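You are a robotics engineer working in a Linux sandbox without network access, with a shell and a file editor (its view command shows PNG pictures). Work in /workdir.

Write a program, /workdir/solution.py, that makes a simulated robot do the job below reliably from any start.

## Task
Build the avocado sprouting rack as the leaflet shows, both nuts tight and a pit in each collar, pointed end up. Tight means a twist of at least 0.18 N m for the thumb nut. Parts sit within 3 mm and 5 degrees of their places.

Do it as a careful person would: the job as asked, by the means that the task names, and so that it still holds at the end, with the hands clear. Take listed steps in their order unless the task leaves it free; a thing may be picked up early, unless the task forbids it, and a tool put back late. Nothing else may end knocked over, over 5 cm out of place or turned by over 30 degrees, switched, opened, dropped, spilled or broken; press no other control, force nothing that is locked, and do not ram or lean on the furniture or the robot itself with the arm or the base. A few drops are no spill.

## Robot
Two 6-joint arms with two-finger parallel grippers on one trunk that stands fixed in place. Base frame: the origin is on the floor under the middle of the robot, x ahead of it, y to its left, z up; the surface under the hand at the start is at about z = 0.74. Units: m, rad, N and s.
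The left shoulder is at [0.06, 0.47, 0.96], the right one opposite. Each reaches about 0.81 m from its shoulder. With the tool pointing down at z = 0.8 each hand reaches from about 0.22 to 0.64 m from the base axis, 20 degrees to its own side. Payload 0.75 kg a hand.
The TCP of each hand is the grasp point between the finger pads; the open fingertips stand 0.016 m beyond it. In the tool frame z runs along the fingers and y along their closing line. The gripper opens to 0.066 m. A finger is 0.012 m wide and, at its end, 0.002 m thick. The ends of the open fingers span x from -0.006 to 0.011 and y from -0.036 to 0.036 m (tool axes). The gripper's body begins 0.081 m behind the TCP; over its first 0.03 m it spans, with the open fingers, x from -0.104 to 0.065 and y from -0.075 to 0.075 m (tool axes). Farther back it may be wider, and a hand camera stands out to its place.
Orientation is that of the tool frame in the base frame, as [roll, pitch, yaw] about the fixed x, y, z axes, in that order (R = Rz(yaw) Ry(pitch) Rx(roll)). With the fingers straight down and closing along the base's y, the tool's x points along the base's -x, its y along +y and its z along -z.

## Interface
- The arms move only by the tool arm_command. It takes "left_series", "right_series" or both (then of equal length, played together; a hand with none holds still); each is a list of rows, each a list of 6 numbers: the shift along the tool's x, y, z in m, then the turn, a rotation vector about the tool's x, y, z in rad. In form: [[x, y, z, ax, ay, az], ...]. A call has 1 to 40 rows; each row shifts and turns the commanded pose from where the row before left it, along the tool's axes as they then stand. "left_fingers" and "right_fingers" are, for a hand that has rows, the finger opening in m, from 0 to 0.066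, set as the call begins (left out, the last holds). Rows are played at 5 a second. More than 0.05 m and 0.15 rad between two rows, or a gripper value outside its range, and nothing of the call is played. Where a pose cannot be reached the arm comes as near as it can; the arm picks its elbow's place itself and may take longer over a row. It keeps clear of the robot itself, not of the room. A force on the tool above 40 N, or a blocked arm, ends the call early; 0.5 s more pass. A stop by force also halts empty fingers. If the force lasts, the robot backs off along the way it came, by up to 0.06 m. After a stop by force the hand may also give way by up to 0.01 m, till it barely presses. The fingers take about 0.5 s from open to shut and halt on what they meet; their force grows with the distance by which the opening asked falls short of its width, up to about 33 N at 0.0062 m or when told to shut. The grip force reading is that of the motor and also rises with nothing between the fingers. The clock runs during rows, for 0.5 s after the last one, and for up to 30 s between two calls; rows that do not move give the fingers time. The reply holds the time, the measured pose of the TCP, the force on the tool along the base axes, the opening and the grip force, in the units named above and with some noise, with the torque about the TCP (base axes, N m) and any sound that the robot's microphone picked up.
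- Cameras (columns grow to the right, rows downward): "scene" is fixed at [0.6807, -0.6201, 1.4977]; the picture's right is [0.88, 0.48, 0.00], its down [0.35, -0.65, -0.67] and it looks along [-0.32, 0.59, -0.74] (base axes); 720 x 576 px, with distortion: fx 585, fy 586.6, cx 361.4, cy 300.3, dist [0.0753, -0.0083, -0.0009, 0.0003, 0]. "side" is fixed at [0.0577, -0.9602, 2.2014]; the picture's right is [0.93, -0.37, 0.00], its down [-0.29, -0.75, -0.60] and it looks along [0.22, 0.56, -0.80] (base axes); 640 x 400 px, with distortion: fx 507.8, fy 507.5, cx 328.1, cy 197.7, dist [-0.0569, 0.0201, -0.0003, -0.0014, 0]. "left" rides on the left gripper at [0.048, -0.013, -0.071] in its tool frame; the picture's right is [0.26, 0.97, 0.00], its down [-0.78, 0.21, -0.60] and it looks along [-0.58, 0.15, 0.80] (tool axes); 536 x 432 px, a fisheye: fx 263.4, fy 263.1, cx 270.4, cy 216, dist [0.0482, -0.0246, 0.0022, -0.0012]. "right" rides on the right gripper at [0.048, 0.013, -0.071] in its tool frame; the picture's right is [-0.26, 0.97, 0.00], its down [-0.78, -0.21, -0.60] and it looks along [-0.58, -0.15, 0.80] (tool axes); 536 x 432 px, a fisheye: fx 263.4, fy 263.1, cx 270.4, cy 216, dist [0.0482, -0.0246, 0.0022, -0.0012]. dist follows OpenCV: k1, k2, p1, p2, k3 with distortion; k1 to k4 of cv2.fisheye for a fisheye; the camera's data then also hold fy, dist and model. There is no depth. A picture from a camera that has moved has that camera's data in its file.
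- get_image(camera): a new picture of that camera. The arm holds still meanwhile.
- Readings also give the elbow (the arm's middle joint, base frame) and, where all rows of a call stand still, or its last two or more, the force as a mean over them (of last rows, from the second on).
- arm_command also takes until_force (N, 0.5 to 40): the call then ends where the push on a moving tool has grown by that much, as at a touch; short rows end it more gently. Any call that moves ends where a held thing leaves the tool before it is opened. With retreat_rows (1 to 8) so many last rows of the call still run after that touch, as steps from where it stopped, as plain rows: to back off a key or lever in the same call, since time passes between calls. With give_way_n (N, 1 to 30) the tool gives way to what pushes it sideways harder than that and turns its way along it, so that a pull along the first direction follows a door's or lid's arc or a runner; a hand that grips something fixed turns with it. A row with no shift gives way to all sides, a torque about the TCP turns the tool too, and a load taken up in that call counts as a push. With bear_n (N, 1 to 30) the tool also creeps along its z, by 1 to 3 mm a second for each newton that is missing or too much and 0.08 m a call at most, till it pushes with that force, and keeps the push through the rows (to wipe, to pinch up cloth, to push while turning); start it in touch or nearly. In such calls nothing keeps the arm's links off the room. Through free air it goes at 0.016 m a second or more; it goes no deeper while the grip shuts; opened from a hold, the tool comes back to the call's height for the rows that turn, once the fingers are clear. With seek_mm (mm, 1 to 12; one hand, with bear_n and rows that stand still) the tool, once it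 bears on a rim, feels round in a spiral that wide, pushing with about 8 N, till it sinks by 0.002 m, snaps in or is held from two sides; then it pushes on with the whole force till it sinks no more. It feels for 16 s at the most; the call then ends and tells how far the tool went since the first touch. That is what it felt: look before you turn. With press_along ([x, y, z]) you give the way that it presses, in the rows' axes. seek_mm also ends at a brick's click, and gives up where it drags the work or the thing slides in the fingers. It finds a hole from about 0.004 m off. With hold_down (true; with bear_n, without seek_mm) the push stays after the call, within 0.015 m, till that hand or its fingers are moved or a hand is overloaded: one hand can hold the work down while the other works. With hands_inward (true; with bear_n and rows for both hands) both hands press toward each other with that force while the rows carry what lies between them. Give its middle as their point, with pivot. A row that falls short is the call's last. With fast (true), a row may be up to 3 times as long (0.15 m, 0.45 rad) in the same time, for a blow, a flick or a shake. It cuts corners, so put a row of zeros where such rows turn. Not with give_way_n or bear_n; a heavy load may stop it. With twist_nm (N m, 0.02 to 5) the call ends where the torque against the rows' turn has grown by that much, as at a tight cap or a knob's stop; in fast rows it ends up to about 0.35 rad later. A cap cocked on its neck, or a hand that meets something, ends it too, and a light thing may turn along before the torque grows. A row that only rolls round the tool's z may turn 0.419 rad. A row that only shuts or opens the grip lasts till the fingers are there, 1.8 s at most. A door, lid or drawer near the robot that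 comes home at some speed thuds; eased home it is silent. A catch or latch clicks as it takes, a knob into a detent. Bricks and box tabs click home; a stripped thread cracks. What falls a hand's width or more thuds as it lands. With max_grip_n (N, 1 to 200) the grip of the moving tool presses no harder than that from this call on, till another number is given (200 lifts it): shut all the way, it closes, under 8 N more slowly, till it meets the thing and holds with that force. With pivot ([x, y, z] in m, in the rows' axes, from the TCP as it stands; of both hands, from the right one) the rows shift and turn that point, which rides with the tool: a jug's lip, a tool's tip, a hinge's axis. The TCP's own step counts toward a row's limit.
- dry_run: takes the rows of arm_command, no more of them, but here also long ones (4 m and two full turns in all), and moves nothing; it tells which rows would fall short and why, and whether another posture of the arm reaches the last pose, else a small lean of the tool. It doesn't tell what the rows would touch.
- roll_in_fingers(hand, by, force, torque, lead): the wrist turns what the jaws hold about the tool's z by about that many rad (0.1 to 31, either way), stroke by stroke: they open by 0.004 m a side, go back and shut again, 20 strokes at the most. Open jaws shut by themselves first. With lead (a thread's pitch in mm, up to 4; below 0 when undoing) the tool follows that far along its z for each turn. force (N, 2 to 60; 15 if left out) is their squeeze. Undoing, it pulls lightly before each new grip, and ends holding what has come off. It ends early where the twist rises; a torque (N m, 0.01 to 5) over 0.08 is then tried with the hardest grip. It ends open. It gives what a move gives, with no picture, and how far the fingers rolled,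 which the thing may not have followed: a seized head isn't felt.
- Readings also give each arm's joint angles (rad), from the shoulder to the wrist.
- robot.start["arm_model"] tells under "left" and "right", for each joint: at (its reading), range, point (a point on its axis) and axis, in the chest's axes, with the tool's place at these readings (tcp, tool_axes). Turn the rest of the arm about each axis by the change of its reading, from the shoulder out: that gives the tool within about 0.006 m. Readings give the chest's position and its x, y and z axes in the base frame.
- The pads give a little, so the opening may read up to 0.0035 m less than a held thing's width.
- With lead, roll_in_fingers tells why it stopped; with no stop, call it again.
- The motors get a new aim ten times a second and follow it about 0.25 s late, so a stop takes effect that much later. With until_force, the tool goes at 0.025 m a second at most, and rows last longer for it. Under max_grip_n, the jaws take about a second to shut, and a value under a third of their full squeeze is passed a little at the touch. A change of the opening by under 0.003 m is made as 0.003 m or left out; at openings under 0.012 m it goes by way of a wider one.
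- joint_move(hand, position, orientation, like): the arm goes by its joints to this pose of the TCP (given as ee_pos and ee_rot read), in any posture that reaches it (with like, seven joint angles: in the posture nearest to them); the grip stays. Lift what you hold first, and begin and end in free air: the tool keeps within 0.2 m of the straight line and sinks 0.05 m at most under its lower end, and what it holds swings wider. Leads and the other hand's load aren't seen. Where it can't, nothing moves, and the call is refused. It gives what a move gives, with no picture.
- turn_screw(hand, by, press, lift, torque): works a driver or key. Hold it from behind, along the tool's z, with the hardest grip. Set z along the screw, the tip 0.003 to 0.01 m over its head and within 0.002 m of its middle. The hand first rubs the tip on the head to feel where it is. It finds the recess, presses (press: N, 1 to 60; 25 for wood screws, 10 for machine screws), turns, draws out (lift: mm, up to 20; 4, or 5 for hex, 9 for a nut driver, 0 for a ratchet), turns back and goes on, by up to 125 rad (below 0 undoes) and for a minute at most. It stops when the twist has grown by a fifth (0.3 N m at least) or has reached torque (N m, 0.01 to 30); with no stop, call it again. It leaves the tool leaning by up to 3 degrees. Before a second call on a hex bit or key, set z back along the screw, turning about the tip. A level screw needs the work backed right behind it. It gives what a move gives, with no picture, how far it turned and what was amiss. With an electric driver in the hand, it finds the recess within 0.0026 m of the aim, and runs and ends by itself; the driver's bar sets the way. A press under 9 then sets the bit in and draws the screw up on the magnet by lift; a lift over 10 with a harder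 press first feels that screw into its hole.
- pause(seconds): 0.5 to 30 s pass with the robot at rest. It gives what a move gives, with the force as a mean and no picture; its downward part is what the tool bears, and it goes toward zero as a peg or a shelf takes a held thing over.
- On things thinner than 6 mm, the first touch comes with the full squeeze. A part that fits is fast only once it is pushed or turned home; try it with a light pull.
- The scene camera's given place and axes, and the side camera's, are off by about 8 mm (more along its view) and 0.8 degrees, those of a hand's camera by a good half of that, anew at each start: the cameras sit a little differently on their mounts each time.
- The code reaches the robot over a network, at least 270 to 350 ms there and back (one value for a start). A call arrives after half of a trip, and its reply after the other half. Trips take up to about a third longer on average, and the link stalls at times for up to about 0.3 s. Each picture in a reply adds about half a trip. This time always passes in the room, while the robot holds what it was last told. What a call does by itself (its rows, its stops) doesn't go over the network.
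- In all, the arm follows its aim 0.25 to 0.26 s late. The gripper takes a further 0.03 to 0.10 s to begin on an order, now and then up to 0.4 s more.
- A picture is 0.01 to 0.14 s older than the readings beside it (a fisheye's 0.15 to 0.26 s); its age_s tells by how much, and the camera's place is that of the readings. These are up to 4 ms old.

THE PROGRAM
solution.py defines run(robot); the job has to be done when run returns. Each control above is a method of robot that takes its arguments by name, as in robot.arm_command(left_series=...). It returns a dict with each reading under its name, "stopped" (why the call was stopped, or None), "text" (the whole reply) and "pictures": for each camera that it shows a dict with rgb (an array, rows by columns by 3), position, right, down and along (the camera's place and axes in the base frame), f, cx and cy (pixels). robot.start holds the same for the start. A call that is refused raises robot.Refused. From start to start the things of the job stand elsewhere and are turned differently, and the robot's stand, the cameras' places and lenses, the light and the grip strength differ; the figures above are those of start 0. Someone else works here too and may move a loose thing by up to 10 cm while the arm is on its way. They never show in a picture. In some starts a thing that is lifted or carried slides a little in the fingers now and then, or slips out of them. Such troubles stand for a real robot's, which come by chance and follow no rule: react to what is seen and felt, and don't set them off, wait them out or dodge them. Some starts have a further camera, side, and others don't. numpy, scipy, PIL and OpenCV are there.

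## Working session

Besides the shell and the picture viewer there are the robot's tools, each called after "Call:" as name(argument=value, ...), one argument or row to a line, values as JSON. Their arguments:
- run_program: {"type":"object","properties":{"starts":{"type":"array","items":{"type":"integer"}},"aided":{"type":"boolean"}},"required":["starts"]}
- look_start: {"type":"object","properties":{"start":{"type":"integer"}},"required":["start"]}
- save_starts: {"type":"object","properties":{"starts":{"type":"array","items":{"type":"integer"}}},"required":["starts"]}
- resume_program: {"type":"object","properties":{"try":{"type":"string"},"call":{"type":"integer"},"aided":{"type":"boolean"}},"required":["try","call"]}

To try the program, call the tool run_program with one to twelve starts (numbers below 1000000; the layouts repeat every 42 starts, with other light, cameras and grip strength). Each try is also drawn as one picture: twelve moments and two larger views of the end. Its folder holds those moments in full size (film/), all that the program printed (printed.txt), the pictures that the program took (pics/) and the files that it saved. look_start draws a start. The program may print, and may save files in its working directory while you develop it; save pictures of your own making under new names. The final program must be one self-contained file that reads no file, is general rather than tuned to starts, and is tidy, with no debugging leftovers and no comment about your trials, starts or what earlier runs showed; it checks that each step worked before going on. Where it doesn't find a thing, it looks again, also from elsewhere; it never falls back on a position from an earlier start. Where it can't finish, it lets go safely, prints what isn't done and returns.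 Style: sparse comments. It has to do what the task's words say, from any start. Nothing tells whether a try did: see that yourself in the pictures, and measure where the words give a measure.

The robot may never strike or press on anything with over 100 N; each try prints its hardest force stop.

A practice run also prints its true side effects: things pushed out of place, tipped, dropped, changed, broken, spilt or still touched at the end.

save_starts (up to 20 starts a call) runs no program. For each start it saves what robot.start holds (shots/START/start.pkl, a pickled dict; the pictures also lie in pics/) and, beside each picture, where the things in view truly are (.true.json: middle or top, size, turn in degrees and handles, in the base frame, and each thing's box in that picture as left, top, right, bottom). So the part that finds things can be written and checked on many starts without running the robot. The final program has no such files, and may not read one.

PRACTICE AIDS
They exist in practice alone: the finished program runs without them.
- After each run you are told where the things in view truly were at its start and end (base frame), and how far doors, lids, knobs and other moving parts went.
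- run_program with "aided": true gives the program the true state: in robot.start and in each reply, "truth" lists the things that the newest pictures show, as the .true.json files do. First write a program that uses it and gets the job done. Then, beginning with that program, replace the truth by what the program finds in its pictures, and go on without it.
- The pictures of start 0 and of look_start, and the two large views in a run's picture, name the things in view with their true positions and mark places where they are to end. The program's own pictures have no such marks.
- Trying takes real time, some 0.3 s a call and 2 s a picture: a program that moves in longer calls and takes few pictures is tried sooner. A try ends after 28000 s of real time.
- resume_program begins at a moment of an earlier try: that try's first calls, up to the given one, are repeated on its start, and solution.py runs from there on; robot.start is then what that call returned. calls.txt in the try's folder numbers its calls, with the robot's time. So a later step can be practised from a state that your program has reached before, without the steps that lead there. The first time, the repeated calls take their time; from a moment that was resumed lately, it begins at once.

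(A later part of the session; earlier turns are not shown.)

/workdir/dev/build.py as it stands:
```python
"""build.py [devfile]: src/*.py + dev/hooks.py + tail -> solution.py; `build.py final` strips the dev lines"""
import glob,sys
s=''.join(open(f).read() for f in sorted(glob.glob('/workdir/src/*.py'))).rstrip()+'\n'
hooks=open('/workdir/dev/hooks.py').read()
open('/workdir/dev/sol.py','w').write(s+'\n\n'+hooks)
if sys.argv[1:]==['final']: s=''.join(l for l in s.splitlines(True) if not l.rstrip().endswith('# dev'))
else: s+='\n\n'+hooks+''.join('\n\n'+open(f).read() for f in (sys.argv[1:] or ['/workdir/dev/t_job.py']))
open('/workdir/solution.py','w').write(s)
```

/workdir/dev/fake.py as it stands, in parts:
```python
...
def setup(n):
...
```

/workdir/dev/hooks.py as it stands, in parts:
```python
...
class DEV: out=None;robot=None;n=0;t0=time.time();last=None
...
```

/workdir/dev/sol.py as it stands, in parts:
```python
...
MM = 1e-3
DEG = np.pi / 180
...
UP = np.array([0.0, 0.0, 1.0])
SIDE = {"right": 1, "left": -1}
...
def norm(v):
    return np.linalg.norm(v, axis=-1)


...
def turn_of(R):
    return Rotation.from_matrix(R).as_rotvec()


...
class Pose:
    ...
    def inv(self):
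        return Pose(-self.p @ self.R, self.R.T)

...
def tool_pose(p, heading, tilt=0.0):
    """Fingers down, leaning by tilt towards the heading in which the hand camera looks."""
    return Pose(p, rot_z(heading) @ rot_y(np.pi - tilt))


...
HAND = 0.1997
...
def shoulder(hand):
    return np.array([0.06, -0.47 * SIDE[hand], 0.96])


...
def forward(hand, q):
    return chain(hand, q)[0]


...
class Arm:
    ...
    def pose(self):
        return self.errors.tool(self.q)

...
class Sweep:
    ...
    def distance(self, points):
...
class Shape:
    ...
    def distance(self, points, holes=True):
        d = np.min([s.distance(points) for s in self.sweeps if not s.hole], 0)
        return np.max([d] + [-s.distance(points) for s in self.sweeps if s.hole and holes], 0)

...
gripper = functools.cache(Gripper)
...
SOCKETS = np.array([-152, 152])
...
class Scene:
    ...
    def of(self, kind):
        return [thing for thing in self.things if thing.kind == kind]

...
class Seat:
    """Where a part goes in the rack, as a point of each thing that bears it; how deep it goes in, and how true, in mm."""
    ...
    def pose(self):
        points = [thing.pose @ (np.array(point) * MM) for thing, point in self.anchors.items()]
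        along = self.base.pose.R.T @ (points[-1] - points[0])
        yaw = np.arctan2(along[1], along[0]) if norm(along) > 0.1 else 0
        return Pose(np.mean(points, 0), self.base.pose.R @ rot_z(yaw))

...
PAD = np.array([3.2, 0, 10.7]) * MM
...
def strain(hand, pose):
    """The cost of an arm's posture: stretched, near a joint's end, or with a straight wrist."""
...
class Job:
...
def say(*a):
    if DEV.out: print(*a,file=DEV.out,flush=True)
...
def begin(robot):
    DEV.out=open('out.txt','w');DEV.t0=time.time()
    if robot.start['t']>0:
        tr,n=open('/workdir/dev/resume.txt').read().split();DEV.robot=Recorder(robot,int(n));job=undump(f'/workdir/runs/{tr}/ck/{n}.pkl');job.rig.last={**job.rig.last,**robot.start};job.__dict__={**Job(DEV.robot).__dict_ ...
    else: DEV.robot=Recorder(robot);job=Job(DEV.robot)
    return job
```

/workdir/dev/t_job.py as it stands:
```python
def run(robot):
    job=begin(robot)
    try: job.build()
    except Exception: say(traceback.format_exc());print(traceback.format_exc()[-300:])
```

Call:
resume_program(
  try="017_start0",
  call=225,
  aided=true,
)

```text
start 0: the program crashed; ended at 475 s after 0 calls; force stops 0; side effects: none; picture: runs/023_start0/film.png
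truly, at the start (base frame, m): slate rack base middle [0.409, -0.024, 0.751], turned -93.0 degrees; walnut rail middle [0.563, -0.025, 0.746], turned -79.0 degrees; rack post middle [0.403, -0.293, 0.797], turned -87.0 degrees; rack post middle [0.408, -0.373, 0.797], turned -87.0 degrees; glass vase middle [0.483, -0.286, 0.799], turned 3.0 degrees; yellow pit collar middle [0.503, 0.206, 0.754], turned 115.0 degrees; avocado pit middle [0.358, 0.332, 0.766], turned -5.0 degrees; glass vase middle [0.488, -0.371, 0.799], turned 3.0 degrees; blue pit collar middle [0.34, 0.249, 0.754], turned -5.0 degrees; avocado pit middle [0.433, 0.326, 0.766], turned -5.0 degrees; glass vase middle [0.552, -0.271, 0.799], turned -86.0 degrees; white pit collar middle [0.585, 0.226, 0.754], turned -5.0 degrees; avocado pit middle [0.508, 0.319, 0.766], turned -5.0 degrees; glass vase middle [0.573, -0.366, 0.799], turned 3.0 degrees; red pit collar middle [0.422, 0.241, 0.754], turned -5.0 degrees; avocado pit middle [0.582, 0.312, 0.766], turned -5.0 degrees
truly, at the end (base frame, m): slate rack base middle [0.409, -0.024, 0.751], turned -93.0 degrees; walnut rail middle [0.409, -0.023, 0.828], turned -93.0 degrees; rack post middle [0.416, 0.128, 0.796], turned 88.0 degrees; rack post middle [0.401, -0.175, 0.796], turned -92.0 degrees; glass vase middle [0.483, -0.286, 0.799], turned 3.0 degrees; yellow pit collar middle [0.503, 0.206, 0.754], turned 115.0 degrees; avocado pit middle [0.358, 0.332, 0.766], turned -5.0 degrees; glass vase middle [0.488, -0.371, 0.799], turned 3.0 degrees; blue pit collar middle [0.34, 0.249, 0.754], turned -5.0 degrees; avocado pit middle [0.433, 0.326, 0.766], turned -5.0 degrees; glass vase middle [0.552, -0.271, 0.799], turned -86.0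 degrees; white pit collar middle [0.585, 0.226, 0.754], turned -5.0 degrees; avocado pit middle [0.508, 0.319, 0.766], turned -5.0 degrees; glass vase middle [0.573, -0.366, 0.799], turned 3.0 degrees; red pit collar middle [0.422, 0.241, 0.754], turned -5.0 degrees; avocado pit middle [0.582, 0.312, 0.766], turned -5.0 degrees
Traceback (most recent call last):
  File "solution.py", line 1691, in run
    job=begin(robot)
  File "solution.py", line 1685, in begin
    tr,n=open('/workdir/dev/resume.txt').read().split();DEV.robot=Recorder(robot,int(n));job=undump(f'/workdir/runs/{tr}/ck/{n}.pkl');job.rig.last={**job.rig.last,**robot.start};job.__dict__={**Job(DEV.robot).__dict__,**job.__dict__};job.scene.__dict__.setdefault('lost',[])
                                                                                                                                                                                                  ~~~^^^^^^^^^^^
  File "solution.py", line 1297, in __init__
    self.rig, self.scene = Rig(robot), Scene()
                           ~~~^^^^^^^
  File "solution.py", line 337, in __init__
    self.arms = {hand: Arm(self, hand) for hand in SIDE}
                       ~~~^^^^^^^^^^^^
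  File "solution.py", line 224, in __init__
    self.errors = ArmErrors(hand, rig.last)
                  ~~~~~~~~~^^^^^^^^^^^^^^^^
  File "solution.py", line 178, in __init__
    self.nominal_mount = tool_reading(start, hand).inv @ camera_reading(start["pictures"][hand])
                                                                        ~~~~~~~~~~~~~~~~~^^^^^^
KeyError: 'right'
```

```bash
cd /workdir && python3 - <<'EOF'
p='dev/hooks.py';s=open(p).read()
s=s.replace("{**Job(DEV.robot).__dict__,**job.__dict__}","{**dict(tight=set(),focus=None),**job.__dict__,'troubles':0}")
open(p,'w').write(s)
EOF
python3 dev/build.py
```

```text
(no output)
```

Call:
resume_program(
  try="017_start0",
  call=225,
  aided=true,
)

```text
start 0: the program ran to its end; ended at 1221 s after 329 calls; force stops 0; side effects: sprout vase1 is still touched; sprout vase2 is still touched; picture: runs/024_start0/film.png
truly, at the start (base frame, m): slate rack base middle [0.409, -0.024, 0.751], turned -93.0 degrees; walnut rail middle [0.563, -0.025, 0.746], turned -79.0 degrees; rack post middle [0.403, -0.293, 0.797], turned -87.0 degrees; rack post middle [0.408, -0.373, 0.797], turned -87.0 degrees; glass vase middle [0.483, -0.286, 0.799], turned 3.0 degrees; yellow pit collar middle [0.503, 0.206, 0.754], turned 115.0 degrees; avocado pit middle [0.358, 0.332, 0.766], turned -5.0 degrees; glass vase middle [0.488, -0.371, 0.799], turned 3.0 degrees; blue pit collar middle [0.34, 0.249, 0.754], turned -5.0 degrees; avocado pit middle [0.433, 0.326, 0.766], turned -5.0 degrees; glass vase middle [0.552, -0.271, 0.799], turned -86.0 degrees; white pit collar middle [0.585, 0.226, 0.754], turned -5.0 degrees; avocado pit middle [0.508, 0.319, 0.766], turned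 -5.0 degrees; glass vase middle [0.573, -0.366, 0.799], turned 3.0 degrees; red pit collar middle [0.422, 0.241, 0.754], turned -5.0 degrees; avocado pit middle [0.582, 0.312, 0.766], turned -5.0 degrees
truly, at the end (base frame, m): slate rack base middle [0.409, -0.024, 0.751], turned -93.0 degrees; walnut rail middle [0.409, -0.023, 0.828], turned -93.0 degrees; rack post middle [0.401, -0.175, 0.795], turned -95.0 degrees; glass vase middle [0.415, 0.075, 0.811], turned 91.0 degrees; yellow pit collar middle [0.503, 0.206, 0.754], turned 115.0 degrees; avocado pit middle [0.358, 0.332, 0.766], turned -5.0 degrees; glass vase middle [0.419, 0.116, 0.92], turned 56.0 degrees; blue pit collar middle [0.34, 0.249, 0.754], turned -5.0 degrees; avocado pit middle [0.433, 0.326, 0.766], turned -5.0 degrees; glass vase middle [0.411, 0.01, 0.811], turned -55.0 degrees; white pit collar middle [0.585, 0.226, 0.754], turned -5.0 degrees; avocado pit middle [0.508, 0.319, 0.766], turned -5.0 degrees; glass vase middle [0.573, -0.366, 0.799], turned 3.0 degrees; red pit collar middle [0.422, 0.241, 0.754], turned -5.0 degrees; avocado pit middle [0.582, 0.312, 0.766], turned -5.0 degrees; thumb nut middle [0.416, 0.128, 0.844], turned 91.0 degrees
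Trouble: the left hand finds no free way.
Trouble: the left hand finds no free way.
Trouble: the base is not where it should be.
~~~^^^^^^^^^^^^
  File "solution.py", line 1429, in deliver
    self.measure(arm, seat, watcher)
    ~~~~~~~~~~~~^^^^^^^^^^^^^^^^^^^^
  File "solution.py", line 1376, in measure
    raise Failed(f"the {absent[0].kind} is not where it should be")
<run_path>.Failed: the base is not where it should be
```

```bash
cd /workdir && grep -v "route\|settled" runs/024*/out.txt | cut -c1-220 | head -150
```

```text
--- checkpoint 225 t=475.1 real=0
pick nut by right cost 4.1 tilt 40 heading -47
      fit#227 nut 0.66/119/0.92 [-1.1 1.1 1.3] [0.3 0.1 -0.3]
    shut 0.0248 12.5
  deliver nut by right to [416. 121. 840.] cost 2.1
      fit#241 post 0.60/136/0.65 [-1.0 -0.1 1.1] [0.0 -0.3 0.6] | nut 0.74/156/0.76 [0.0 0.0 0.4] [-0.0 0.2 -0.4]
      fit#244 post 0.63/130/0.72 [0.3 0.3 0.6] [0.0 0.1 0.2] | nut 0.68/152/0.79 [-0.1 -0.1 0.1] [-0.3 -0.0 0.3]
    sunk to -2: [1.4 1.5 4.8] [1.3, 1.1, 5.2]
      fit#253 post 0.66/113/0.73 [0.4 -0.6 0.8] [0.3 0.6 0.0] | nut 0.71/157/0.79 [-0.2 -0.2 0.1] [0.1 0.1 0.2]
    gap [2.1]
      fit#258 post 0.61/97/0.62 [-0.1 1.1 1.0] [-0.2 -0.1 0.2] | nut 0.64/205/0.82 [-1.2 1.3 -0.7] [-1.0 1.0 2.9]
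  placed off [-1.2 -0.1 -1.6] [-1.   1.   2.9]
--- checkpoint 258 t=530.7 real=57
tighten by left tilt 0 arc 260
      fit#261 nut 0.68/96/0.78 [-1.0 1.3 -1.3] [-0.3 -0.1 0.6]
    shut 0.0252 12.8
    stroke False False [0.07, 0.0, 0.04] [3.0, -3.4, 1.7] [-0.8  0.1 -2.1]
      fit#268 nut 0.56/107/0.71 [-0.3 0.3 -0.2] [-0.3 -0.1 0.1] | post 0.00/0/0.00 [0.0 0.0 0.0] [0.0 0.0 0.0]
    height [ 2.5 -1.2 89.2]
    shut 0.0256 12.6
    stroke False False [0.05, 0.03, 0.1] [2.6, -2.7, 3.7] [-1.7  0.1  0.1]
      fit#274 nut 0.64/107/0.65 [0.1 0.1 -0.3] [-0.3 0.0 -0.1] | post 0.00/0/0.00 [0.0 0.0 0.0] [0.0 0.0 0.0]
    height [ 2.4 -1.2 88.1]
    shut 0.0248 12.7
    stroke False False [-0.08, -0.04, 0.09] [3.7, -3.5, 2.4] [-1.4  0.3  0.3]
      fit#281 nut 0.59/106/0.60 [0.1 -0.2 0.5] [-0.3 -0.1 0.1] | post 0.00/0/0.00 [0.0 0.0 0.0] [0.0 0.0 0.0]
    height [ 2.3 -0.9 87.8]
    shut 0.0252 12.8
    stroke False False [-0.08, 0.0, 0.09] [1.3, -1.8, 2.4] [-1.  -0.2  1.4]
      fit#289 nut 0.64/107/0.70 [-0.3 0.1 -0.4] [-0.1 -0.0 0.1] | post 0.00/0/0.00 [0.0 0.0 0.0] [0.0 0.0 0.0]
    height [ 2.6 -1.  86.7]
    shut 0.0252 13.0
    stroke False False [0.06, -0.06, 0.07] [2.7, -2.4, 3.5] [-0.6  0.3  0.4]
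      fit#297 nut 0.60/108/0.68 [0.0 0.2 0.1] [-0.2 0.2 -0.1] | post 0.00/0/0.00 [0.0 0.0 0.0] [0.0 0.0 0.0]
    height [ 2.6 -1.1 86.1]
    shut 0.0248 12.6
    stroke False False [0.07, -0.13, 0.1] [3.0, -3.6, 2.8] [-0.1  1.7 -0.1]
      fit#305 nut 0.61/100/0.72 [0.1 -0.3 0.3] [-0.1 -0.2 0.2] | post 0.00/0/0.00 [0.0 0.0 0.0] [0.0 0.0 0.0]
    height [ 2.4 -0.8 85.7]
    shut 0.0256 12.9
    stroke False False [0.07, -0.04, 0.05] [3.4, -3.3, 3.6] [0.5 1.7 0.4]
      fit#313 nut 0.58/103/0.69 [0.1 -0.2 0.1] [-0.3 0.1 0.0] | post 0.00/0/0.00 [0.0 0.0 0.0] [0.0 0.0 0.0]
    height [ 2.2 -0.6 85.1]
    shut 0.0252 12.6
    stroke False False [0.04, -0.01, 0.04] [3.1, -3.4, 3.3] [0.7 1.5 1.4]
      fit#321 nut 0.65/94/0.73 [0.2 0.1 0.0] [-0.2 -0.1 -0.0] | post 0.00/0/0.00 [0.0 0.0 0.0] [0.0 0.0 0.0]
    height [ 2.  -0.6 84.4]
    shut 0.0252 12.5
   [#326 arm_command] stopped in row 9 (left hand): the torque grew by the amount asked; the commanded pose is now the measured one ['stopped in row 9 (left hand): the torque grew by the amount asked; the commanded pose 
    stroke True False [0.04, 0.04, -0.23] [1.3, -0.5, -0.1] [-2.6 -0.8  1. ]
      fit#329 nut 0.65/107/0.71 [-0.2 -0.0 0.1] [-0.2 -0.1 -0.0] | post 0.00/0/0.00 [0.0 0.0 0.0] [0.0 0.0 0.0]
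    height [ 2.2 -0.5 84.2]
    shut 0.0248 32.9
   [#332 arm_command] stopped in row 10 (left hand): the torque grew by the amount asked; the commanded pose is now the measured one ['stopped in row 10 (left hand): the torque grew by the amount asked; the commanded pos
    stroke True True [0.16, 0.07, -0.02] [0.7, -1.1, -0.1] [ 0.1  2.1 -0.4]
      fit#336 nut 0.62/213/0.71 [0.1 -0.1 0.3] [-0.1 -0.1 0.0] | post 0.00/0/0.00 [0.0 0.0 0.0] [0.0 0.0 0.0]
    height [ 2.  -0.4 84.4]
--- checkpoint 338 t=720.0 real=252
pick nut by right cost 0.4 tilt 0 heading 30
      fit#341 nut 0.73/94/0.32 [0.2 0.2 -0.7] [-0.1 -0.0 0.1]
    shut 0.0256 12.8
  deliver nut by right to [ 396. -182.  840.] cost 0.0
      fit#351 post 0.72/62/0.25 [-0.9 -0.2 0.2] [-0.1 -0.4 0.5] | nut 0.70/115/0.35 [-1.2 -1.2 2.4] [-2.6 2.9 0.2]
      fit#354 post 0.78/71/0.31 [-0.2 -0.0 0.5] [-0.0 -0.1 -0.1] | nut 0.73/116/0.49 [0.1 0.1 -0.2] [-0.1 -0.4 0.3]
    sunk to -2: [ 0.7  0.9 -0.1] [-0.4, -1.0, 7.6]
      fit#365 post 0.75/63/0.37 [0.2 -0.3 0.1] [-0.1 -0.0 0.2] | nut 0.74/120/0.43 [-0.3 -0.1 0.2] [-2.3 3.0 0.8]
    gap [-0.2]
      fit#370 post 0.74/56/0.32 [-0.3 0.0 0.0] [0.0 -0.0 0.1] | nut 0.73/163/0.75 [0.3 -0.1 -0.3] [-0.1 2.7 -1.0]
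  placed off [ 0.1 -0.1 -0.4] [-0.1  2.7 -1. ]
--- checkpoint 370 t=778.2 real=302
tighten by right tilt 0 arc 260
      fit#373 nut 0.67/93/0.95 [2.2 0.2 0.5] [-0.1 0.0 0.1]
    shut 0.0252 12.8
    stroke False False [-0.01, -0.02, 0.03] [0.5, 1.8, 1.0] [-0.6  1.6 -0.9]
      fit#381 nut 0.66/105/0.89 [0.1 -0.6 -0.2] [-0.2 -0.4 -0.1] | post 0.77/30/0.10 [1.6 -0.1 0.1] [-0.1 0.0 -0.2]
    height [ 2.5 -0.5 92.2]
    shut 0.0252 12.8
    stroke False False [-0.02, 0.05, 0.05] [3.1, 3.5, 0.4] [-1.7  1.7 -0.4]
      fit#387 nut 0.68/104/0.90 [0.4 0.3 0.1] [-0.3 -0.2 -0.1] | post 0.60/32/0.10 [1.8 0.0 0.3] [0.0 0.1 -0.5]
    height [ 2.8 -0.2 91.5]
    shut 0.0248 13.6
    stroke False False [0.04, -0.08, 0.05] [3.1, 3.4, 0.7] [-2.8  1.3  1.1]
      fit#394 nut 0.70/105/0.92 [-0.1 0.1 0.0] [-0.2 -0.3 0.0] | post 0.56/32/0.12 [1.6 0.2 0.0] [-0.0 0.1 -1.0]
    height [ 2.7 -0.1 90.8]
    shut 0.0252 12.2
    stroke False False [0.0, 0.05, 0.04] [2.5, 4.3, 0.9] [-2.3  2.   0.8]
      fit#402 nut 0.70/104/0.90 [-0.1 -0.3 -0.2] [-0.1 -0.2 -0.1] | post 0.61/31/0.12 [1.7 -0.1 0.2] [-0.1 0.1 -0.3]
    height [ 2.6 -0.5 89.9]
    shut 0.0252 11.9
    stroke False False [0.03, 0.07, 0.03] [3.7, 3.5, 0.6] [-2.9  2.1  1.2]
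      fit#409 nut 0.68/105/0.90 [0.3 0.0 0.3] [-0.2 -0.1 -0.1] | post 0.60/32/0.10 [1.8 0.1 0.2] [-0.2 0.1 -0.3]
    height [ 2.9 -0.5 89.5]
    shut 0.0248 13.1
    stroke False False [-0.03, -0.04, 0.07] [4.2, 4.3, 0.6] [-1.9  2.3  1.2]
      fit#416 nut 0.71/103/0.88 [0.2 -0.0 0.2] [-0.1 -0.2 -0.0] | post 0.63/33/0.11 [1.7 0.2 0.0] [-0.2 0.0 -0.0]
    height [ 3.1 -0.5 89. ]
    shut 0.0256 12.6
    stroke False False [0.07, -0.22, 0.06] [3.5, 3.9, -0.3] [-3.1  2.9  0.5]
      fit#424 nut 0.74/102/0.90 [-0.2 -0.1 0.0] [-0.2 -0.2 -0.1] | post 0.70/36/0.12 [1.6 0.1 0.7] [-0.1 0.0 -0.4]
    height [ 2.9 -0.6 88.3]
    shut 0.0252 12.9
    stroke False False [0.03, -0.04, 0.05] [5.4, 5.7, -0.4] [-3.2  3.   0.6]
      fit#432 nut 0.76/101/0.85 [0.1 0.1 0.1] [-0.1 -0.1 0.1] | post 0.67/36/0.11 [1.7 0.1 0.2] [-0.0 0.3 -0.2]
    height [ 3.1 -0.5 87.6]
    shut 0.0252 12.8
   [#436 arm_command] stopped in row 9 (right hand): the torque grew by the amount asked; the commanded pose is now the measured one ['stopped in row 9 (right hand): the torque grew by the amount asked; the commanded pos
    stroke True False [-0.11, 0.09, -0.21] [1.2, 0.7, 3.3] [-1.5 -1.6  1.9]
      fit#439 nut 0.75/104/0.92 [-0.2 0.2 -0.4] [-0.0 -0.0 0.0] | post 0.70/39/0.17 [1.7 0.4 -0.1] [-0.2 0.1 -0.3]
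    height [ 1.2 -0.9 87. ]
    shut 0.0245 33.1
   [#443 arm_command] stopped in row 15 (right hand): the torque grew by the amount asked; the commanded pose is now the measured one ['stopped in row 15 (right hand): the torque grew by the amount asked; the commanded p
    stroke True True [-0.12, 0.06, -0.11] [1.0, 0.7, 1.7] [-1.5 -0.8  0.1]
      fit#447 nut 0.75/211/0.95 [-0.3 -0.2 0.1] [0.0 0.1 -0.1] | post 0.70/74/0.10 [-0.2 -0.1 0.3] [0.0 0.1 -1.1]
    height [ 0.9 -1.1 87. ]
--- checkpoint 449 t=968.0 real=526
pick vase by right cost 1.9 tilt 30 heading -32
      fit#452 vase 0.54/192/0.87 [-0.7 0.4 -0.1] [-0.4 -0.1 -0.7]
    shut 0.0436 13.2
  deliver vase by right to [411.  69. 759.] cost 1.0
      fit#460 base 0.63/187/0.81 [0.6 -0.1 -0.7] [-0.0 0.0 -0.2] | rail 0.72/317/0.83 [0.1 0.1 -0.7] [0.0 -0.0 0.0] | vase 0.68/309/0.81 [0.2 -0.5 1.0] [-0.2 -0.5 0.3]
      fit#464 base 0.63/180/0.80 [-0.2 0.1 -0.1] [-0.0 -0.0 -0.0] | rail 0.71/315/0.82 [-0.1 -0.0 0.0] [0.0 -0.0 0.0] | vase 0.66/308/0.81 [0.0 -0.0 0.0] [-0.0 -0.0 -0.2]
    sunk to 69: [ 0.1 -0.4 -2.9] [0.1, 0.7, 0.5]
    sunk to -2: [1.2 1.6 0.1] [0.4, -0.3, 7.5]
      fit#469 base 0.60/231/0.78 [-0.2 -0.4 0.5] [-0.0 -0.0 -0.1] | rail 0.73/314/0.75 [-0.0 0.1 0.4] [0.0 -0.0 -0.2] | vase 0.51/258/0.77 [-0.2 -0.4 0.1] [-0.4 0.5 0.3]
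    gap [-1.1]
      fit#474 base 0.64/227/0.78 [0.3 0.3 0.4] [-0.0 -0.0 0.1] | rail 0.71/326/0.82 [0.2 -0.0 0.1] [-0.0 -0.0 0.2] | vase 0.50/298/0.74 [0.3 0.2 -1.0] [0.1 0.0 -1.0]
  placed off [ 0.3  0.1 -1.3] [ 0.1  0.1 -1.2]
--- checkpoint 474 t=1024.3 real=588
pick vase by right cost 0.7 tilt 20 heading 24
      fit#477 vase 0.65/205/0.79 [-0.2 -0.1 0.3] [-0.0 -0.2 -0.6]
    shut 0.0436 13.1
  deliver vase by right to [408.   4. 759.] cost 0.3
      fit#488 base 0.62/296/0.86 [0.3 0.0 -0.2] [-0.0 -0.0 -0.1] | rail 0.68/361/0.84 [-0.7 -0.3 0.4] [0.0 -0.0 -0.1] | vase 0.68/311/0.78 [0.3 -0.1 0.9] [-0.0 -0.4 0.7]
      fit#491 base 0.63/295/0.86 [0.1 -0.0 -0.4] [-0.0 -0.0 -0.0] | rail 0.70/349/0.85 [0.2 0.0 -0.5] [0.0 0.0 -0.0] | vase 0.68/313/0.80 [-0.0 -0.0 0.0] [-0.0 -0.0 -0.0]
    sunk to 69: [-0.2 -0.2 -3.3] [0.8, 0.1, 0.1]
    sunk to -2: [ 0.6  0.4 -1. ] [-0.3, -0.9, 5.6]
      fit#496 base 0.59/313/0.83 [-0.2 -0.2 0.1] [0.0 0.0 0.0] | rail 0.74/360/0.83 [0.0 -0.1 0.0] [-0.0 -0.0 0.1] | vase 0.57/224/0.80 [-0.0 -0.1 -0.1] [-0.6 0.5 0.1]
    gap [-1.4]
      fit#501 base 0.62/291/0.85 [0.4 -0.3 -0.1] [-0.0 -0.0 0.0] | rail 0.76/353/0.84 [0.2 -0.1 -0.0] [0.0 -0.0 -0.0] | vase 0.66/316/0.84 [0.6 -0.2 -1.3] [0.3 0.3 1.5]
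  placed off [-0.   0.3 -1.2] [0.3 0.3 1.5]
--- checkpoint 501 t=1084.8 real=643
pick vase by right cost 0.1 tilt 0 heading 17
      fit#504 vase 0.74/225/0.86 [-0.8 0.0 0.3] [-0.1 0.0 -0.0]
    shut 0.0436 12.6
  deliver vase by right to [404. -63. 758.] cost 0.2
TROUBLE the left hand finds no free way
      fit#522 base 0.61/101/0.33 [0.0 0.2 0.2] [-0.0 -0.0 0.0]
      fit#522 yellow 0.75/107/0.76 [1.1 0.2 0.3] [0.1 0.0 0.0]
      fit#522 white 0.73/84/0.85 [1.7 -0.2 0.2] [0.1 -0.1 -0.0]
      fit#522 vase 0.52/139/0.70 [-0.2 -0.4 -0.5] [-0.1 0.1 -0.4]
```

```bash
cd /workdir && cat runs/024*/out.txt | cut -c1-220 | sed -n '/checkpoint 501/,$p' | head -70
```

```text
--- checkpoint 501 t=1084.8 real=643
pick vase by right cost 0.1 tilt 0 heading 17
    route left level 0.07 slack -12 rows 35
    route right level 0.16 slack 2 rows 20
      fit#504 vase 0.74/225/0.86 [-0.8 0.0 0.3] [-0.1 0.0 -0.0]
      settled 2 [-0.8 -0.1  0.2]
      settled 4 [-0.   0.6  0.3]
    shut 0.0436 12.6
  deliver vase by right to [404. -63. 758.] cost 0.2
    route right level 0.135 slack 2 rows 31
TROUBLE the left hand finds no free way
    route left level 0.135 slack 17 rows 22
      fit#522 base 0.61/101/0.33 [0.0 0.2 0.2] [-0.0 -0.0 0.0]
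      fit#522 yellow 0.75/107/0.76 [1.1 0.2 0.3] [0.1 0.0 0.0]
      fit#522 white 0.73/84/0.85 [1.7 -0.2 0.2] [0.1 -0.1 -0.0]
      fit#522 vase 0.52/139/0.70 [-0.2 -0.4 -0.5] [-0.1 0.1 -0.4]
      fit#522 vase 0.61/117/0.23 [0.4 -1.3 -0.6] [-0.0 -0.3 0.1]
      fit#522 nut 0.63/99/0.96 [0.3 -0.7 0.5] [0.3 0.1 0.6]
--- checkpoint 522 t=1137.9 real=682
  deliver vase by right to [404. -62. 759.] cost 0.2
    route left level 0.135 slack 17 rows 22
    route right level 0 slack 2 rows 3
TROUBLE the left hand finds no free way
    route left level 0.135 slack 17 rows 23
      fit#529 base 0.86/62/0.15 [-0.3 0.2 -0.1] [0.0 0.0 -0.0]
   lost base [406. -30. 740.] 0.8584214760762319 62 0.14745052562891764
   found base [412.  74. 741.] 1 0.625965616339159 0.1611768582395707
      fit#529 vase 0.25/149/0.18 [-6.0 1.9 -0.2] [-0.0 -0.2 -0.2]
   lost vase [415. 106. 757.] 0.2529779682930225 149 0.18314532959946792
      fit#529 nut 0.39/31/0.03 [-0.3 -4.1 0.7] [0.1 0.1 0.3]
   found vase [464. -98. 758.] 83 0.5356892221569551 0.25894043661093163
--- checkpoint 529 t=1157.5 real=705
  deliver vase by right to [278.  -0. 740.] cost 4.1
    route left level 0.135 slack 17 rows 23
    route right level 0.135 slack 2 rows 19
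      fit#532 vase 0.73/201/0.78 [0.6 0.4 0.4] [-0.1 -0.2 0.3]
      settled 2 [-1.6 -1.4 -0.9]
    sunk to -2: [-0.3  0.7  1.8] [0.0, -0.4, 8.9]
      fit#540 vase 0.82/232/0.77 [-1.1 -1.2 1.7] [1.0 -0.7 1.5]
  placed off [-0.4 -0.2  1.7] [ 1.  -0.7  1.5]
--- checkpoint 540 t=1181.2 real=727
pick vase by left cost 0.0 tilt 0 heading -62
    route right level 0.135 slack 6 rows 29
    route left level 0.135 slack 9 rows 28
      fit#543 vase 0.80/227/0.75 [0.8 -0.6 -1.7] [0.0 -0.1 -0.4]
      settled 0 [-0.2 -1.6  2.6]
      settled 3 [-0.3  0.4 -1.7]
    shut 0.0428 13.5
  deliver vase by left to [414. 107. 759.] cost 0.0
    route left level 0.135 slack 2 rows 16
    route right level 0.135 slack 8 rows 31
      fit#554 base 0.44/175/0.07 [0.7 2.3 0.8] [-0.0 -0.0 0.0] | rail 0.25/361/0.20 [-0.1 1.0 -2.1] [0.0 0.0 -0.3] | vase 0.68/318/0.83 [-1.9 1.3 0.5] [0.5 1.7 -0.3]
      fit#554 base 0.45/174/0.06 [0.7 2.5 0.7] [-0.0 0.0 0.1] | rail 0.25/360/0.20 [-0.1 1.0 -2.1] [0.0 -0.0 -0.3] | vase 0.67/321/0.83 [-0.0 0.0 0.0] [0.0 -0.0 -0.2]
TROUBLE the base is not where it should be
Traceback (most recent call last):
  File "solution.py", line 1692, in run
    try: job.build()
         ~~~~~~~~~^^
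  File "solution.py", line 1619, in build
    raise trouble
  File "solution.py", line 1612, in build
    while self.advance():
          ~~~~~~~~~~~~^^
  File "solution.py", line 1583, in advance
    self.bring(name, seat)
    ~~~~~~~~~~^^^^^^^^^^^^
  File "solution.py", line 1512, in bring
    self.deliver(arm, stops)
    ~~~~~~~~~~~~^^^^^^^^^^^^
  File "solution.py", line 1429, in deliver
```

View /workdir/runs/024_start0/film.png

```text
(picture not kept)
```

```bash
cd /workdir/dev && cat > x.py <<'EOF'
from fake import *
for n in range(20):
    J,R=setup(n);S=J.scene;b=S.of('base')[0];r=S.of('rail')[0]
    best=[]
    for h in SIDE:
        for x in (-66,0,66):
            for side in (-90,90):
                for t in (0,10,20,30,40,50,60):
                    T=r.pose@tool_pose(np.array([x,0,9.5])*MM,side*DEG,t*DEG)@Pose(-PAD)
                    best.append((t,norm(T.p+UP*.025-T.R[:,2]*HAND-shoulder(h)),h,x))
    print(n,b.pose.p[:2],round(b.pose.yaw/DEG),r.pose.p[:2],round(r.pose.yaw/DEG),[ '%d:%.3f%s'%min(k for k in best if k[0]==t)[:3] for t in (30,40,50,60)], 'far', max((round(norm((t.pose.p-shoulder('left' if t.pose.p[1]>0 else 'right'))[:2]),3),t.kind) for t in S.things if t.kind not in('base','rail')))
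EOF
python3 x.py; sed -n '/^26[2-9] /p;/^27[0-9] /p' ../runs/024*/calls.txt; grep -E "^(26[2-9]|27[0-9]) " ../runs/024*/calls.log | cut -c1-110
```

```text
0 [ 0.41 -0.02] -93 [ 0.56 -0.03] -79 ['30:0.550right', '40:0.524right', '50:0.504right', '60:0.490right'] far (np.float64(0.579), 'white')
1 [ 0.41 -0.09] -91 [ 0.56 -0.09] -90 ['30:0.508right', '40:0.485right', '50:0.467right', '60:0.456right'] far (np.float64(0.596), 'white')
2 [0.48 0.07] -88 [0.61 0.1 ] -91 ['30:0.546left', '40:0.521left', '50:0.502left', '60:0.488left'] far (np.float64(0.622), 'vase')
3 [ 0.49 -0.08] -91 [ 0.64 -0.1 ] -80 ['30:0.571right', '40:0.543right', '50:0.520right', '60:0.504right'] far (np.float64(0.672), 'white')
4 [ 0.48 -0.03] -95 [ 0.6  -0.03] -87 ['30:0.575right', '40:0.552right', '50:0.533right', '60:0.520right'] far (np.float64(0.618), 'white')
5 [0.4  0.02] -88 [0.52 0.02] -91 ['30:0.528left', '40:0.508left', '50:0.492left', '60:0.483left'] far (np.float64(0.542), 'vase')
6 [0.4  0.01] -100 [0.53 0.04] -95 ['30:0.521left', '40:0.498left', '50:0.480left', '60:0.469left'] far (np.float64(0.552), 'white')
7 [ 0.45 -0.04] -85 [ 0.61 -0.03] -108 ['30:0.598right', '40:0.584right', '50:0.575left', '60:0.559left'] far (np.float64(0.617), 'white')
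8 [ 0.5  -0.13] -87 [ 0.66 -0.14] -94 ['30:0.560right', '40:0.535right', '50:0.515right', '60:0.502right'] far (np.float64(0.701), 'white')
9 [ 0.45 -0.03] -86 [ 0.57 -0.02] -90 ['30:0.560right', '40:0.539right', '50:0.522right', '60:0.512right'] far (np.float64(0.549), 'white')
10 [ 0.41 -0.02] -102 [ 0.55 -0.04] -93 ['30:0.535right', '40:0.516right', '50:0.501right', '60:0.492right'] far (np.float64(0.543), 'white')
11 [ 0.46 -0.08] -83 [ 0.6  -0.05] -80 ['30:0.559right', '40:0.532right', '50:0.511right', '60:0.496right'] far (np.float64(0.652), 'white')
12 [ 0.46 -0.13] -97 [ 0.6  -0.13] -92 ['30:0.511right', '40:0.487right', '50:0.468right', '60:0.456right'] far (np.float64(0.642), 'white')
13 [ 0.4  -0.02] -89 [ 0.55 -0.02] -93 ['30:0.545right', '40:0.526right', '50:0.511right', '60:0.503right'] far (np.float64(0.552), 'white')
14 [ 0.5  -0.03] -88 [ 0.6  -0.05] -87 ['30:0.568right', '40:0.544right', '50:0.525right', '60:0.512right'] far (np.float64(0.604), 'white')
15 [ 0.55 -0.09] -86 [ 0.65 -0.09] -90 ['30:0.579right', '40:0.554right', '50:0.534right', '60:0.521right'] far (np.float64(0.658), 'white')
16 [ 0.49 -0.07] -86 [ 0.61 -0.08] -96 ['30:0.554right', '40:0.533right', '50:0.517right', '60:0.506right'] far (np.float64(0.629), 'white')
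17 [0.46 0.03] -82 [0.6  0.03] -85 ['30:0.577left', '40:0.557left', '50:0.542left', '60:0.532left'] far (np.float64(0.607), 'vase')
18 [0.39 0.03] -90 [0.55 0.02] -90 ['30:0.545left', '40:0.524left', '50:0.508left', '60:0.498left'] far (np.float64(0.557), 'white')
19 [ 0.5  -0.11] -92 [ 0.64 -0.11] -98 ['30:0.563right', '40:0.541right', '50:0.524right', '60:0.513right'] far (np.float64(0.686), 'white')
262 549.4 s arm_command
263 550.9 s arm_command
264 553.7 s arm_command
265 558.3 s arm_command
266 560.0 s arm_command
267 564.3 s arm_command
268 564.6 s get_image
269 566.2 s arm_command
270 569.2 s arm_command
271 573.9 s arm_command
272 575.6 s arm_command
273 579.9 s arm_command
274 580.2 s get_image
275 581.7 s arm_command
276 583.0 s arm_command
277 586.1 s arm_command
278 590.4 s arm_command
279 591.8 s arm_command
262 arm_command {'left_series': 3, 'left_fingers': 0.042} | t: 549.4 left_ee_pos: [0.4163, 0.1334, 0.8826] lef
263 arm_command {'left_series': 3} | t: 550.9 left_ee_pos: [0.4171, 0.1325, 0.8673] left_ee_rot: [-3.137, 0.00
264 arm_command {'left_series': 6, 'max_grip_n': 15, 'left_fingers': 0.0} | t: 553.7 left_ee_pos: [0.416, 0.13
265 arm_command {'left_series': 17, 'fast': True, 'twist_nm': 0.13} | t: 558.3 left_ee_pos: [0.4139, 0.1288, 0
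266 arm_command {'left_series': 3, 'left_fingers': 0.042} | t: 560.0 left_ee_pos: [0.4138, 0.129, 0.8638] left
267 arm_command {'left_series': 17, 'fast': True} | t: 564.3 left_ee_pos: [0.4156, 0.1339, 0.8616] left_ee_rot
269 arm_command {'left_series': 2} | t: 566.2 left_ee_pos: [0.4155, 0.132, 0.8643] left_ee_rot: [-3.138, 0.006
270 arm_command {'left_series': 6, 'max_grip_n': 15, 'left_fingers': 0.0} | t: 569.2 left_ee_pos: [0.4167, 0.1
271 arm_command {'left_series': 17, 'fast': True, 'twist_nm': 0.13} | t: 573.9 left_ee_pos: [0.4145, 0.1293, 0
272 arm_command {'left_series': 3, 'left_fingers': 0.042} | t: 575.6 left_ee_pos: [0.4134, 0.1304, 0.8623] lef
273 arm_command {'left_series': 17, 'fast': True} | t: 579.9 left_ee_pos: [0.4144, 0.1337, 0.8609] left_ee_rot
275 arm_command {'left_series': 2} | t: 581.7 left_ee_pos: [0.4147, 0.134, 0.8612] left_ee_rot: [3.141, 0.019,
276 arm_command {'left_series': 2} | t: 583.0 left_ee_pos: [0.4163, 0.1317, 0.864] left_ee_rot: [-3.131, 0.005
277 arm_command {'left_series': 6, 'max_grip_n': 15, 'left_fingers': 0.0} | t: 586.1 left_ee_pos: [0.4161, 0.1
278 arm_command {'left_series': 17, 'fast': True, 'twist_nm': 0.13} | t: 590.4 left_ee_pos: [0.4142, 0.1296, 0
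279 arm_command {'left_series': 3, 'left_fingers': 0.042} | t: 591.8 left_ee_pos: [0.4131, 0.1302, 0.8636] lef
```

```bash
cd /workdir/dev && cat > x.py <<'EOF'
from fake import *
for n in (7,14,15):
    J,R=setup(n);S=J.scene;b=S.of('base')[0];r=S.of('rail')[0]
    P=S.of('post')
    for p,x in zip(P,SOCKETS): p.pose=b.pose@Pose([x*MM,0,.0065])
    seat=Seat(b,{p:(0,0,75) for p in P},22,.8);g=gripper(36)
    def why(T):
        c=[((t.distance(T@g.points)-g.room).min(),t.kind) for t in S.things if t is not r]+[(((T@g.points)[:,2]-S.table-g.room).min(),'table')]
        return '%s %.0f'%(min(c)[1],min(c)[0]/MM)
    print(n)
    for h in SIDE:
        for x in (-66,0,66):
            for side in (-90,90):
                for t in (-50,-40,-30,20,30,35,40,45,50):
                    H=tool_pose(np.array([x,0,9.5])*MM,side*DEG,t*DEG)@Pose(-PAD);T=r.pose@H;U=seat.pose@H
                    d=norm(T.p+UP*.025-T.R[:,2]*HAND-shoulder(h))
                    if d<.603: print('  ',h,x,side,t,'%.3f'%d,'%.1f'%strain(h,T),why(T),'|','%.1f'%strain(h,U),why(U))
EOF
python3 x.py
```

```text
7
   right 66 -90 -50 0.574 1000.0 base -14 | 0.0 post 39
   right 66 -90 -40 0.582 1000.0 base -7 | 0.1 post 42
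   right 66 -90 -30 0.595 1000.0 table 3 | 0.1 post 47
   right 66 90 30 0.598 1000.0 table 3 | 0.1 post 50
   right 66 90 35 0.591 1000.0 table 2 | 0.1 post 47
   right 66 90 40 0.584 1000.0 table 2 | 0.1 post 45
   right 66 90 45 0.579 1000.0 base -6 | 0.1 post 42
   right 66 90 50 0.575 1000.0 base -14 | 0.2 post 41
   left -66 -90 -50 0.571 1000.0 base -14 | 0.3 post 39
   left -66 -90 -40 0.593 1000.0 base -5 | 0.2 post 42
   left -66 90 40 0.597 1000.0 table 2 | 0.3 post 45
   left -66 90 45 0.585 1000.0 table 2 | 0.3 post 42
   left -66 90 50 0.575 1000.0 table 2 | 0.3 post 41
   left 0 -90 -50 0.602 1000.0 base -13 | 2.0 base 63
14
   right 0 -90 -50 0.566 1000.0 table -12 | 0.5 base 63
   right 0 -90 -40 0.583 1000.0 base 3 | 0.5 base 63
   right 0 90 35 0.597 1000.0 table 2 | 0.5 base 63
   right 0 90 40 0.586 1000.0 table 2 | 0.5 base 63
   right 0 90 45 0.577 1000.0 base -6 | 0.5 base 63
   right 0 90 50 0.569 1000.0 base -14 | 0.5 base 63
   right 66 -90 -50 0.522 1.9 post -13 | 0.1 post 39
   right 66 -90 -40 0.540 2.0 post -3 | 0.1 post 42
   right 66 -90 -30 0.563 2.6 table 3 | 0.2 post 47
   right 66 90 20 0.596 1000.0 table 3 | 0.1 post 51
   right 66 90 30 0.568 1000.0 table 3 | 0.1 post 50
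   right 66 90 35 0.555 2.2 post 2 | 0.1 post 47
   right 66 90 40 0.544 2.0 post -4 | 0.1 post 45
   right 66 90 45 0.534 1.9 post -9 | 0.1 post 42
   right 66 90 50 0.525 1.9 base -14 | 0.1 post 41
   left -66 -90 -50 0.596 1000.0 table -12 | 0.5 post 39
   left -66 90 50 0.598 1000.0 base -14 | 0.5 post 41
15
   right 0 -90 -50 0.573 1000.0 table -12 | 0.2 base 63
   right 0 -90 -40 0.591 1000.0 base 3 | 0.3 base 63
   right 0 90 40 0.594 1000.0 table 2 | 0.2 base 63
   right 0 90 45 0.584 1000.0 base -6 | 0.2 base 63
   right 0 90 50 0.576 1000.0 base -12 | 0.2 base 63
   right 66 -90 -50 0.532 2.2 table -12 | 0.4 post 39
   right 66 -90 -40 0.550 2.4 post -11 | 0.4 post 42
   right 66 -90 -30 0.574 1000.0 post 0 | 0.2 post 47
   right 66 90 30 0.579 1000.0 post -1 | 0.0 post 50
   right 66 90 35 0.566 1000.0 post -7 | 0.1 post 47
   right 66 90 40 0.554 2.4 post -10 | 0.3 post 45
   right 66 90 45 0.544 2.2 post -10 | 0.5 post 42
   right 66 90 50 0.534 2.2 base -13 | 0.5 post 41
```

```bash
cd /workdir && cat > dev/t_x.py <<'EOF'
def run(robot):
    job=begin(robot);a=job.arms['left']
    say([j['range'] for j in robot.start['arm_model']['left']['joints']] if 'joints' in robot.start['arm_model']['left'] else robot.start['arm_model']['left'])
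    for q1 in (1.05,1.1,1.13,1.15,1.165,1.18,1.2):
      for q2,q4 in ((.95,.35),(.7,.6),(1.1,.1)):
        q=np.array([-.4,q1,q2,0.2,q4,0]);T=forward('left',q);d=forward('left',a.order).inv@T
        r=robot.dry_run(left_series=[[float(v) for v in np.r_[d.p,turn_of(d.R)]]])
        say(q1,q2,q4,T.p,round(180-T.lean/DEG),r['text'][:300])
EOF
python3 dev/build.py dev/t_x.py
```

```text
(no output)
```

Call:
run_program(
  starts=[0],
  aided=true,
)

```text
start 0: the program ran to its end; ended at 7 s after 21 calls; force stops 0; side effects: none; picture: runs/025_start0/film.png
truly, at the start (base frame, m): slate rack base middle [0.409, -0.024, 0.751], turned -93.0 degrees; walnut rail middle [0.563, -0.025, 0.746], turned -79.0 degrees; rack post middle [0.403, -0.293, 0.797], turned -87.0 degrees; rack post middle [0.408, -0.373, 0.797], turned -87.0 degrees; glass vase middle [0.483, -0.286, 0.799], turned 3.0 degrees; yellow pit collar middle [0.503, 0.206, 0.754], turned 115.0 degrees; avocado pit middle [0.358, 0.332, 0.766], turned -5.0 degrees; glass vase middle [0.488, -0.371, 0.799], turned 3.0 degrees; blue pit collar middle [0.34, 0.249, 0.754], turned -5.0 degrees; avocado pit middle [0.433, 0.326, 0.766], turned -5.0 degrees; glass vase middle [0.552, -0.271, 0.799], turned -86.0 degrees; white pit collar middle [0.585, 0.226, 0.754], turned -5.0 degrees; avocado pit middle [0.508, 0.319, 0.766], turned -5.0 degrees; glass vase middle [0.573, -0.366, 0.799], turned 3.0 degrees; red pit collar middle [0.422, 0.241, 0.754], turned -5.0 degrees; avocado pit middle [0.582, 0.312, 0.766], turned -5.0 degrees
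truly, at the end (base frame, m): slate rack base middle [0.409, -0.024, 0.751], turned -93.0 degrees; walnut rail middle [0.563, -0.025, 0.746], turned -79.0 degrees; rack post middle [0.403, -0.293, 0.797], turned -87.0 degrees; rack post middle [0.408, -0.373, 0.797], turned -87.0 degrees; glass vase middle [0.483, -0.286, 0.799], turned 3.0 degrees; yellow pit collar middle [0.503, 0.206, 0.754], turned 115.0 degrees; avocado pit middle [0.358, 0.332, 0.766], turned -5.0 degrees; glass vase middle [0.488, -0.371, 0.799], turned 3.0 degrees; blue pit collar middle [0.34, 0.249, 0.754], turned -5.0 degrees; avocado pit middle [0.433, 0.326, 0.766], turned -5.0 degrees; glass vase middle [0.552, -0.271, 0.799], turned -86.0 degrees; white pit collar middle [0.585, 0.226, 0.754], turned -5.0 degrees; avocado pit middle [0.508, 0.319, 0.766], turned -5.0 degrees; glass vase middle [0.573, -0.366, 0.799], turned 3.0 degrees; red pit collar middle [0.422, 0.241, 0.754], turned -5.0 degrees; avocado pit middle [0.582, 0.312, 0.766], turned -5.0 degrees
```

```bash
cd /workdir && cat runs/025*/out.txt | cut -c1-330
```

```text
{'at': [0.87895, 0.14818, 0.00017, 1.45595, 0.0007, 1.5591, 0.87528], 'range': [[-3.05433, 3.05433], [-1.81514, 1.22173], [0.0, 0.0], [0.03491, 3.10669], [-3.05433, 3.05433], [-1.8326, 2.19911], [-3.05433, 3.05433]], 'point': [[0.06, 0.47, -0.0481], [0.06, 0.47, 0.0], [0.06, 0.47, 0.0], [0.1258, 0.3905, 0.2879], [0.2534, 0.2366,
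1.05 0.95 0.35 [0.7151 0.2078 0.7933] 46 every row is in reach
1.05 0.7 0.6 [0.739  0.2072 0.8656] 46 every row is in reach
1.05 1.1 0.1 [0.7033 0.2023 0.7679] 51 every row is in reach
1.1 0.95 0.35 [0.7066 0.2114 0.7582] 43 every row is in reach
1.1 0.7 0.6 [0.7339 0.2094 0.8294] 43 every row is in reach
1.1 1.1 0.1 [0.6936 0.2064 0.7333] 48 every row is in reach
1.13 0.95 0.35 [0.7008 0.2139 0.7374] 41 every row is in reach
1.13 0.7 0.6 [0.7299 0.2111 0.8078] 42 every row is in reach
1.13 1.1 0.1 [0.6871 0.2092 0.7128] 47 every row is in reach
1.15 0.95 0.35 [0.6965 0.2156 0.7237] 40 every row is in reach
1.15 0.7 0.6 [0.727  0.2123 0.7934] 41 every row is in reach
1.15 1.1 0.1 [0.6824 0.2111 0.6993] 45 every row is in reach
1.165 0.95 0.35 [0.6932 0.2171 0.7134] 39 every row is in reach
1.165 0.7 0.6 [0.7246 0.2133 0.7827] 40 every row is in reach
1.165 1.1 0.1 [0.6788 0.2127 0.6892] 45 every row is in reach
1.18 0.95 0.35 [0.6897 0.2185 0.7032] 38 every row is in reach
1.18 0.7 0.6 [0.7221 0.2144 0.7721] 39 every row is in reach
1.18 1.1 0.1 [0.6749 0.2143 0.6792] 44 every row is in reach
1.2 0.95 0.35 [0.6849 0.2206 0.6897] 37 every row is in reach
1.2 0.7 0.6 [0.7185 0.2159 0.7579] 38 every row is in reach
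1.2 1.1 0.1 [0.6696 0.2165 0.6659] 43 every row is in reach
```

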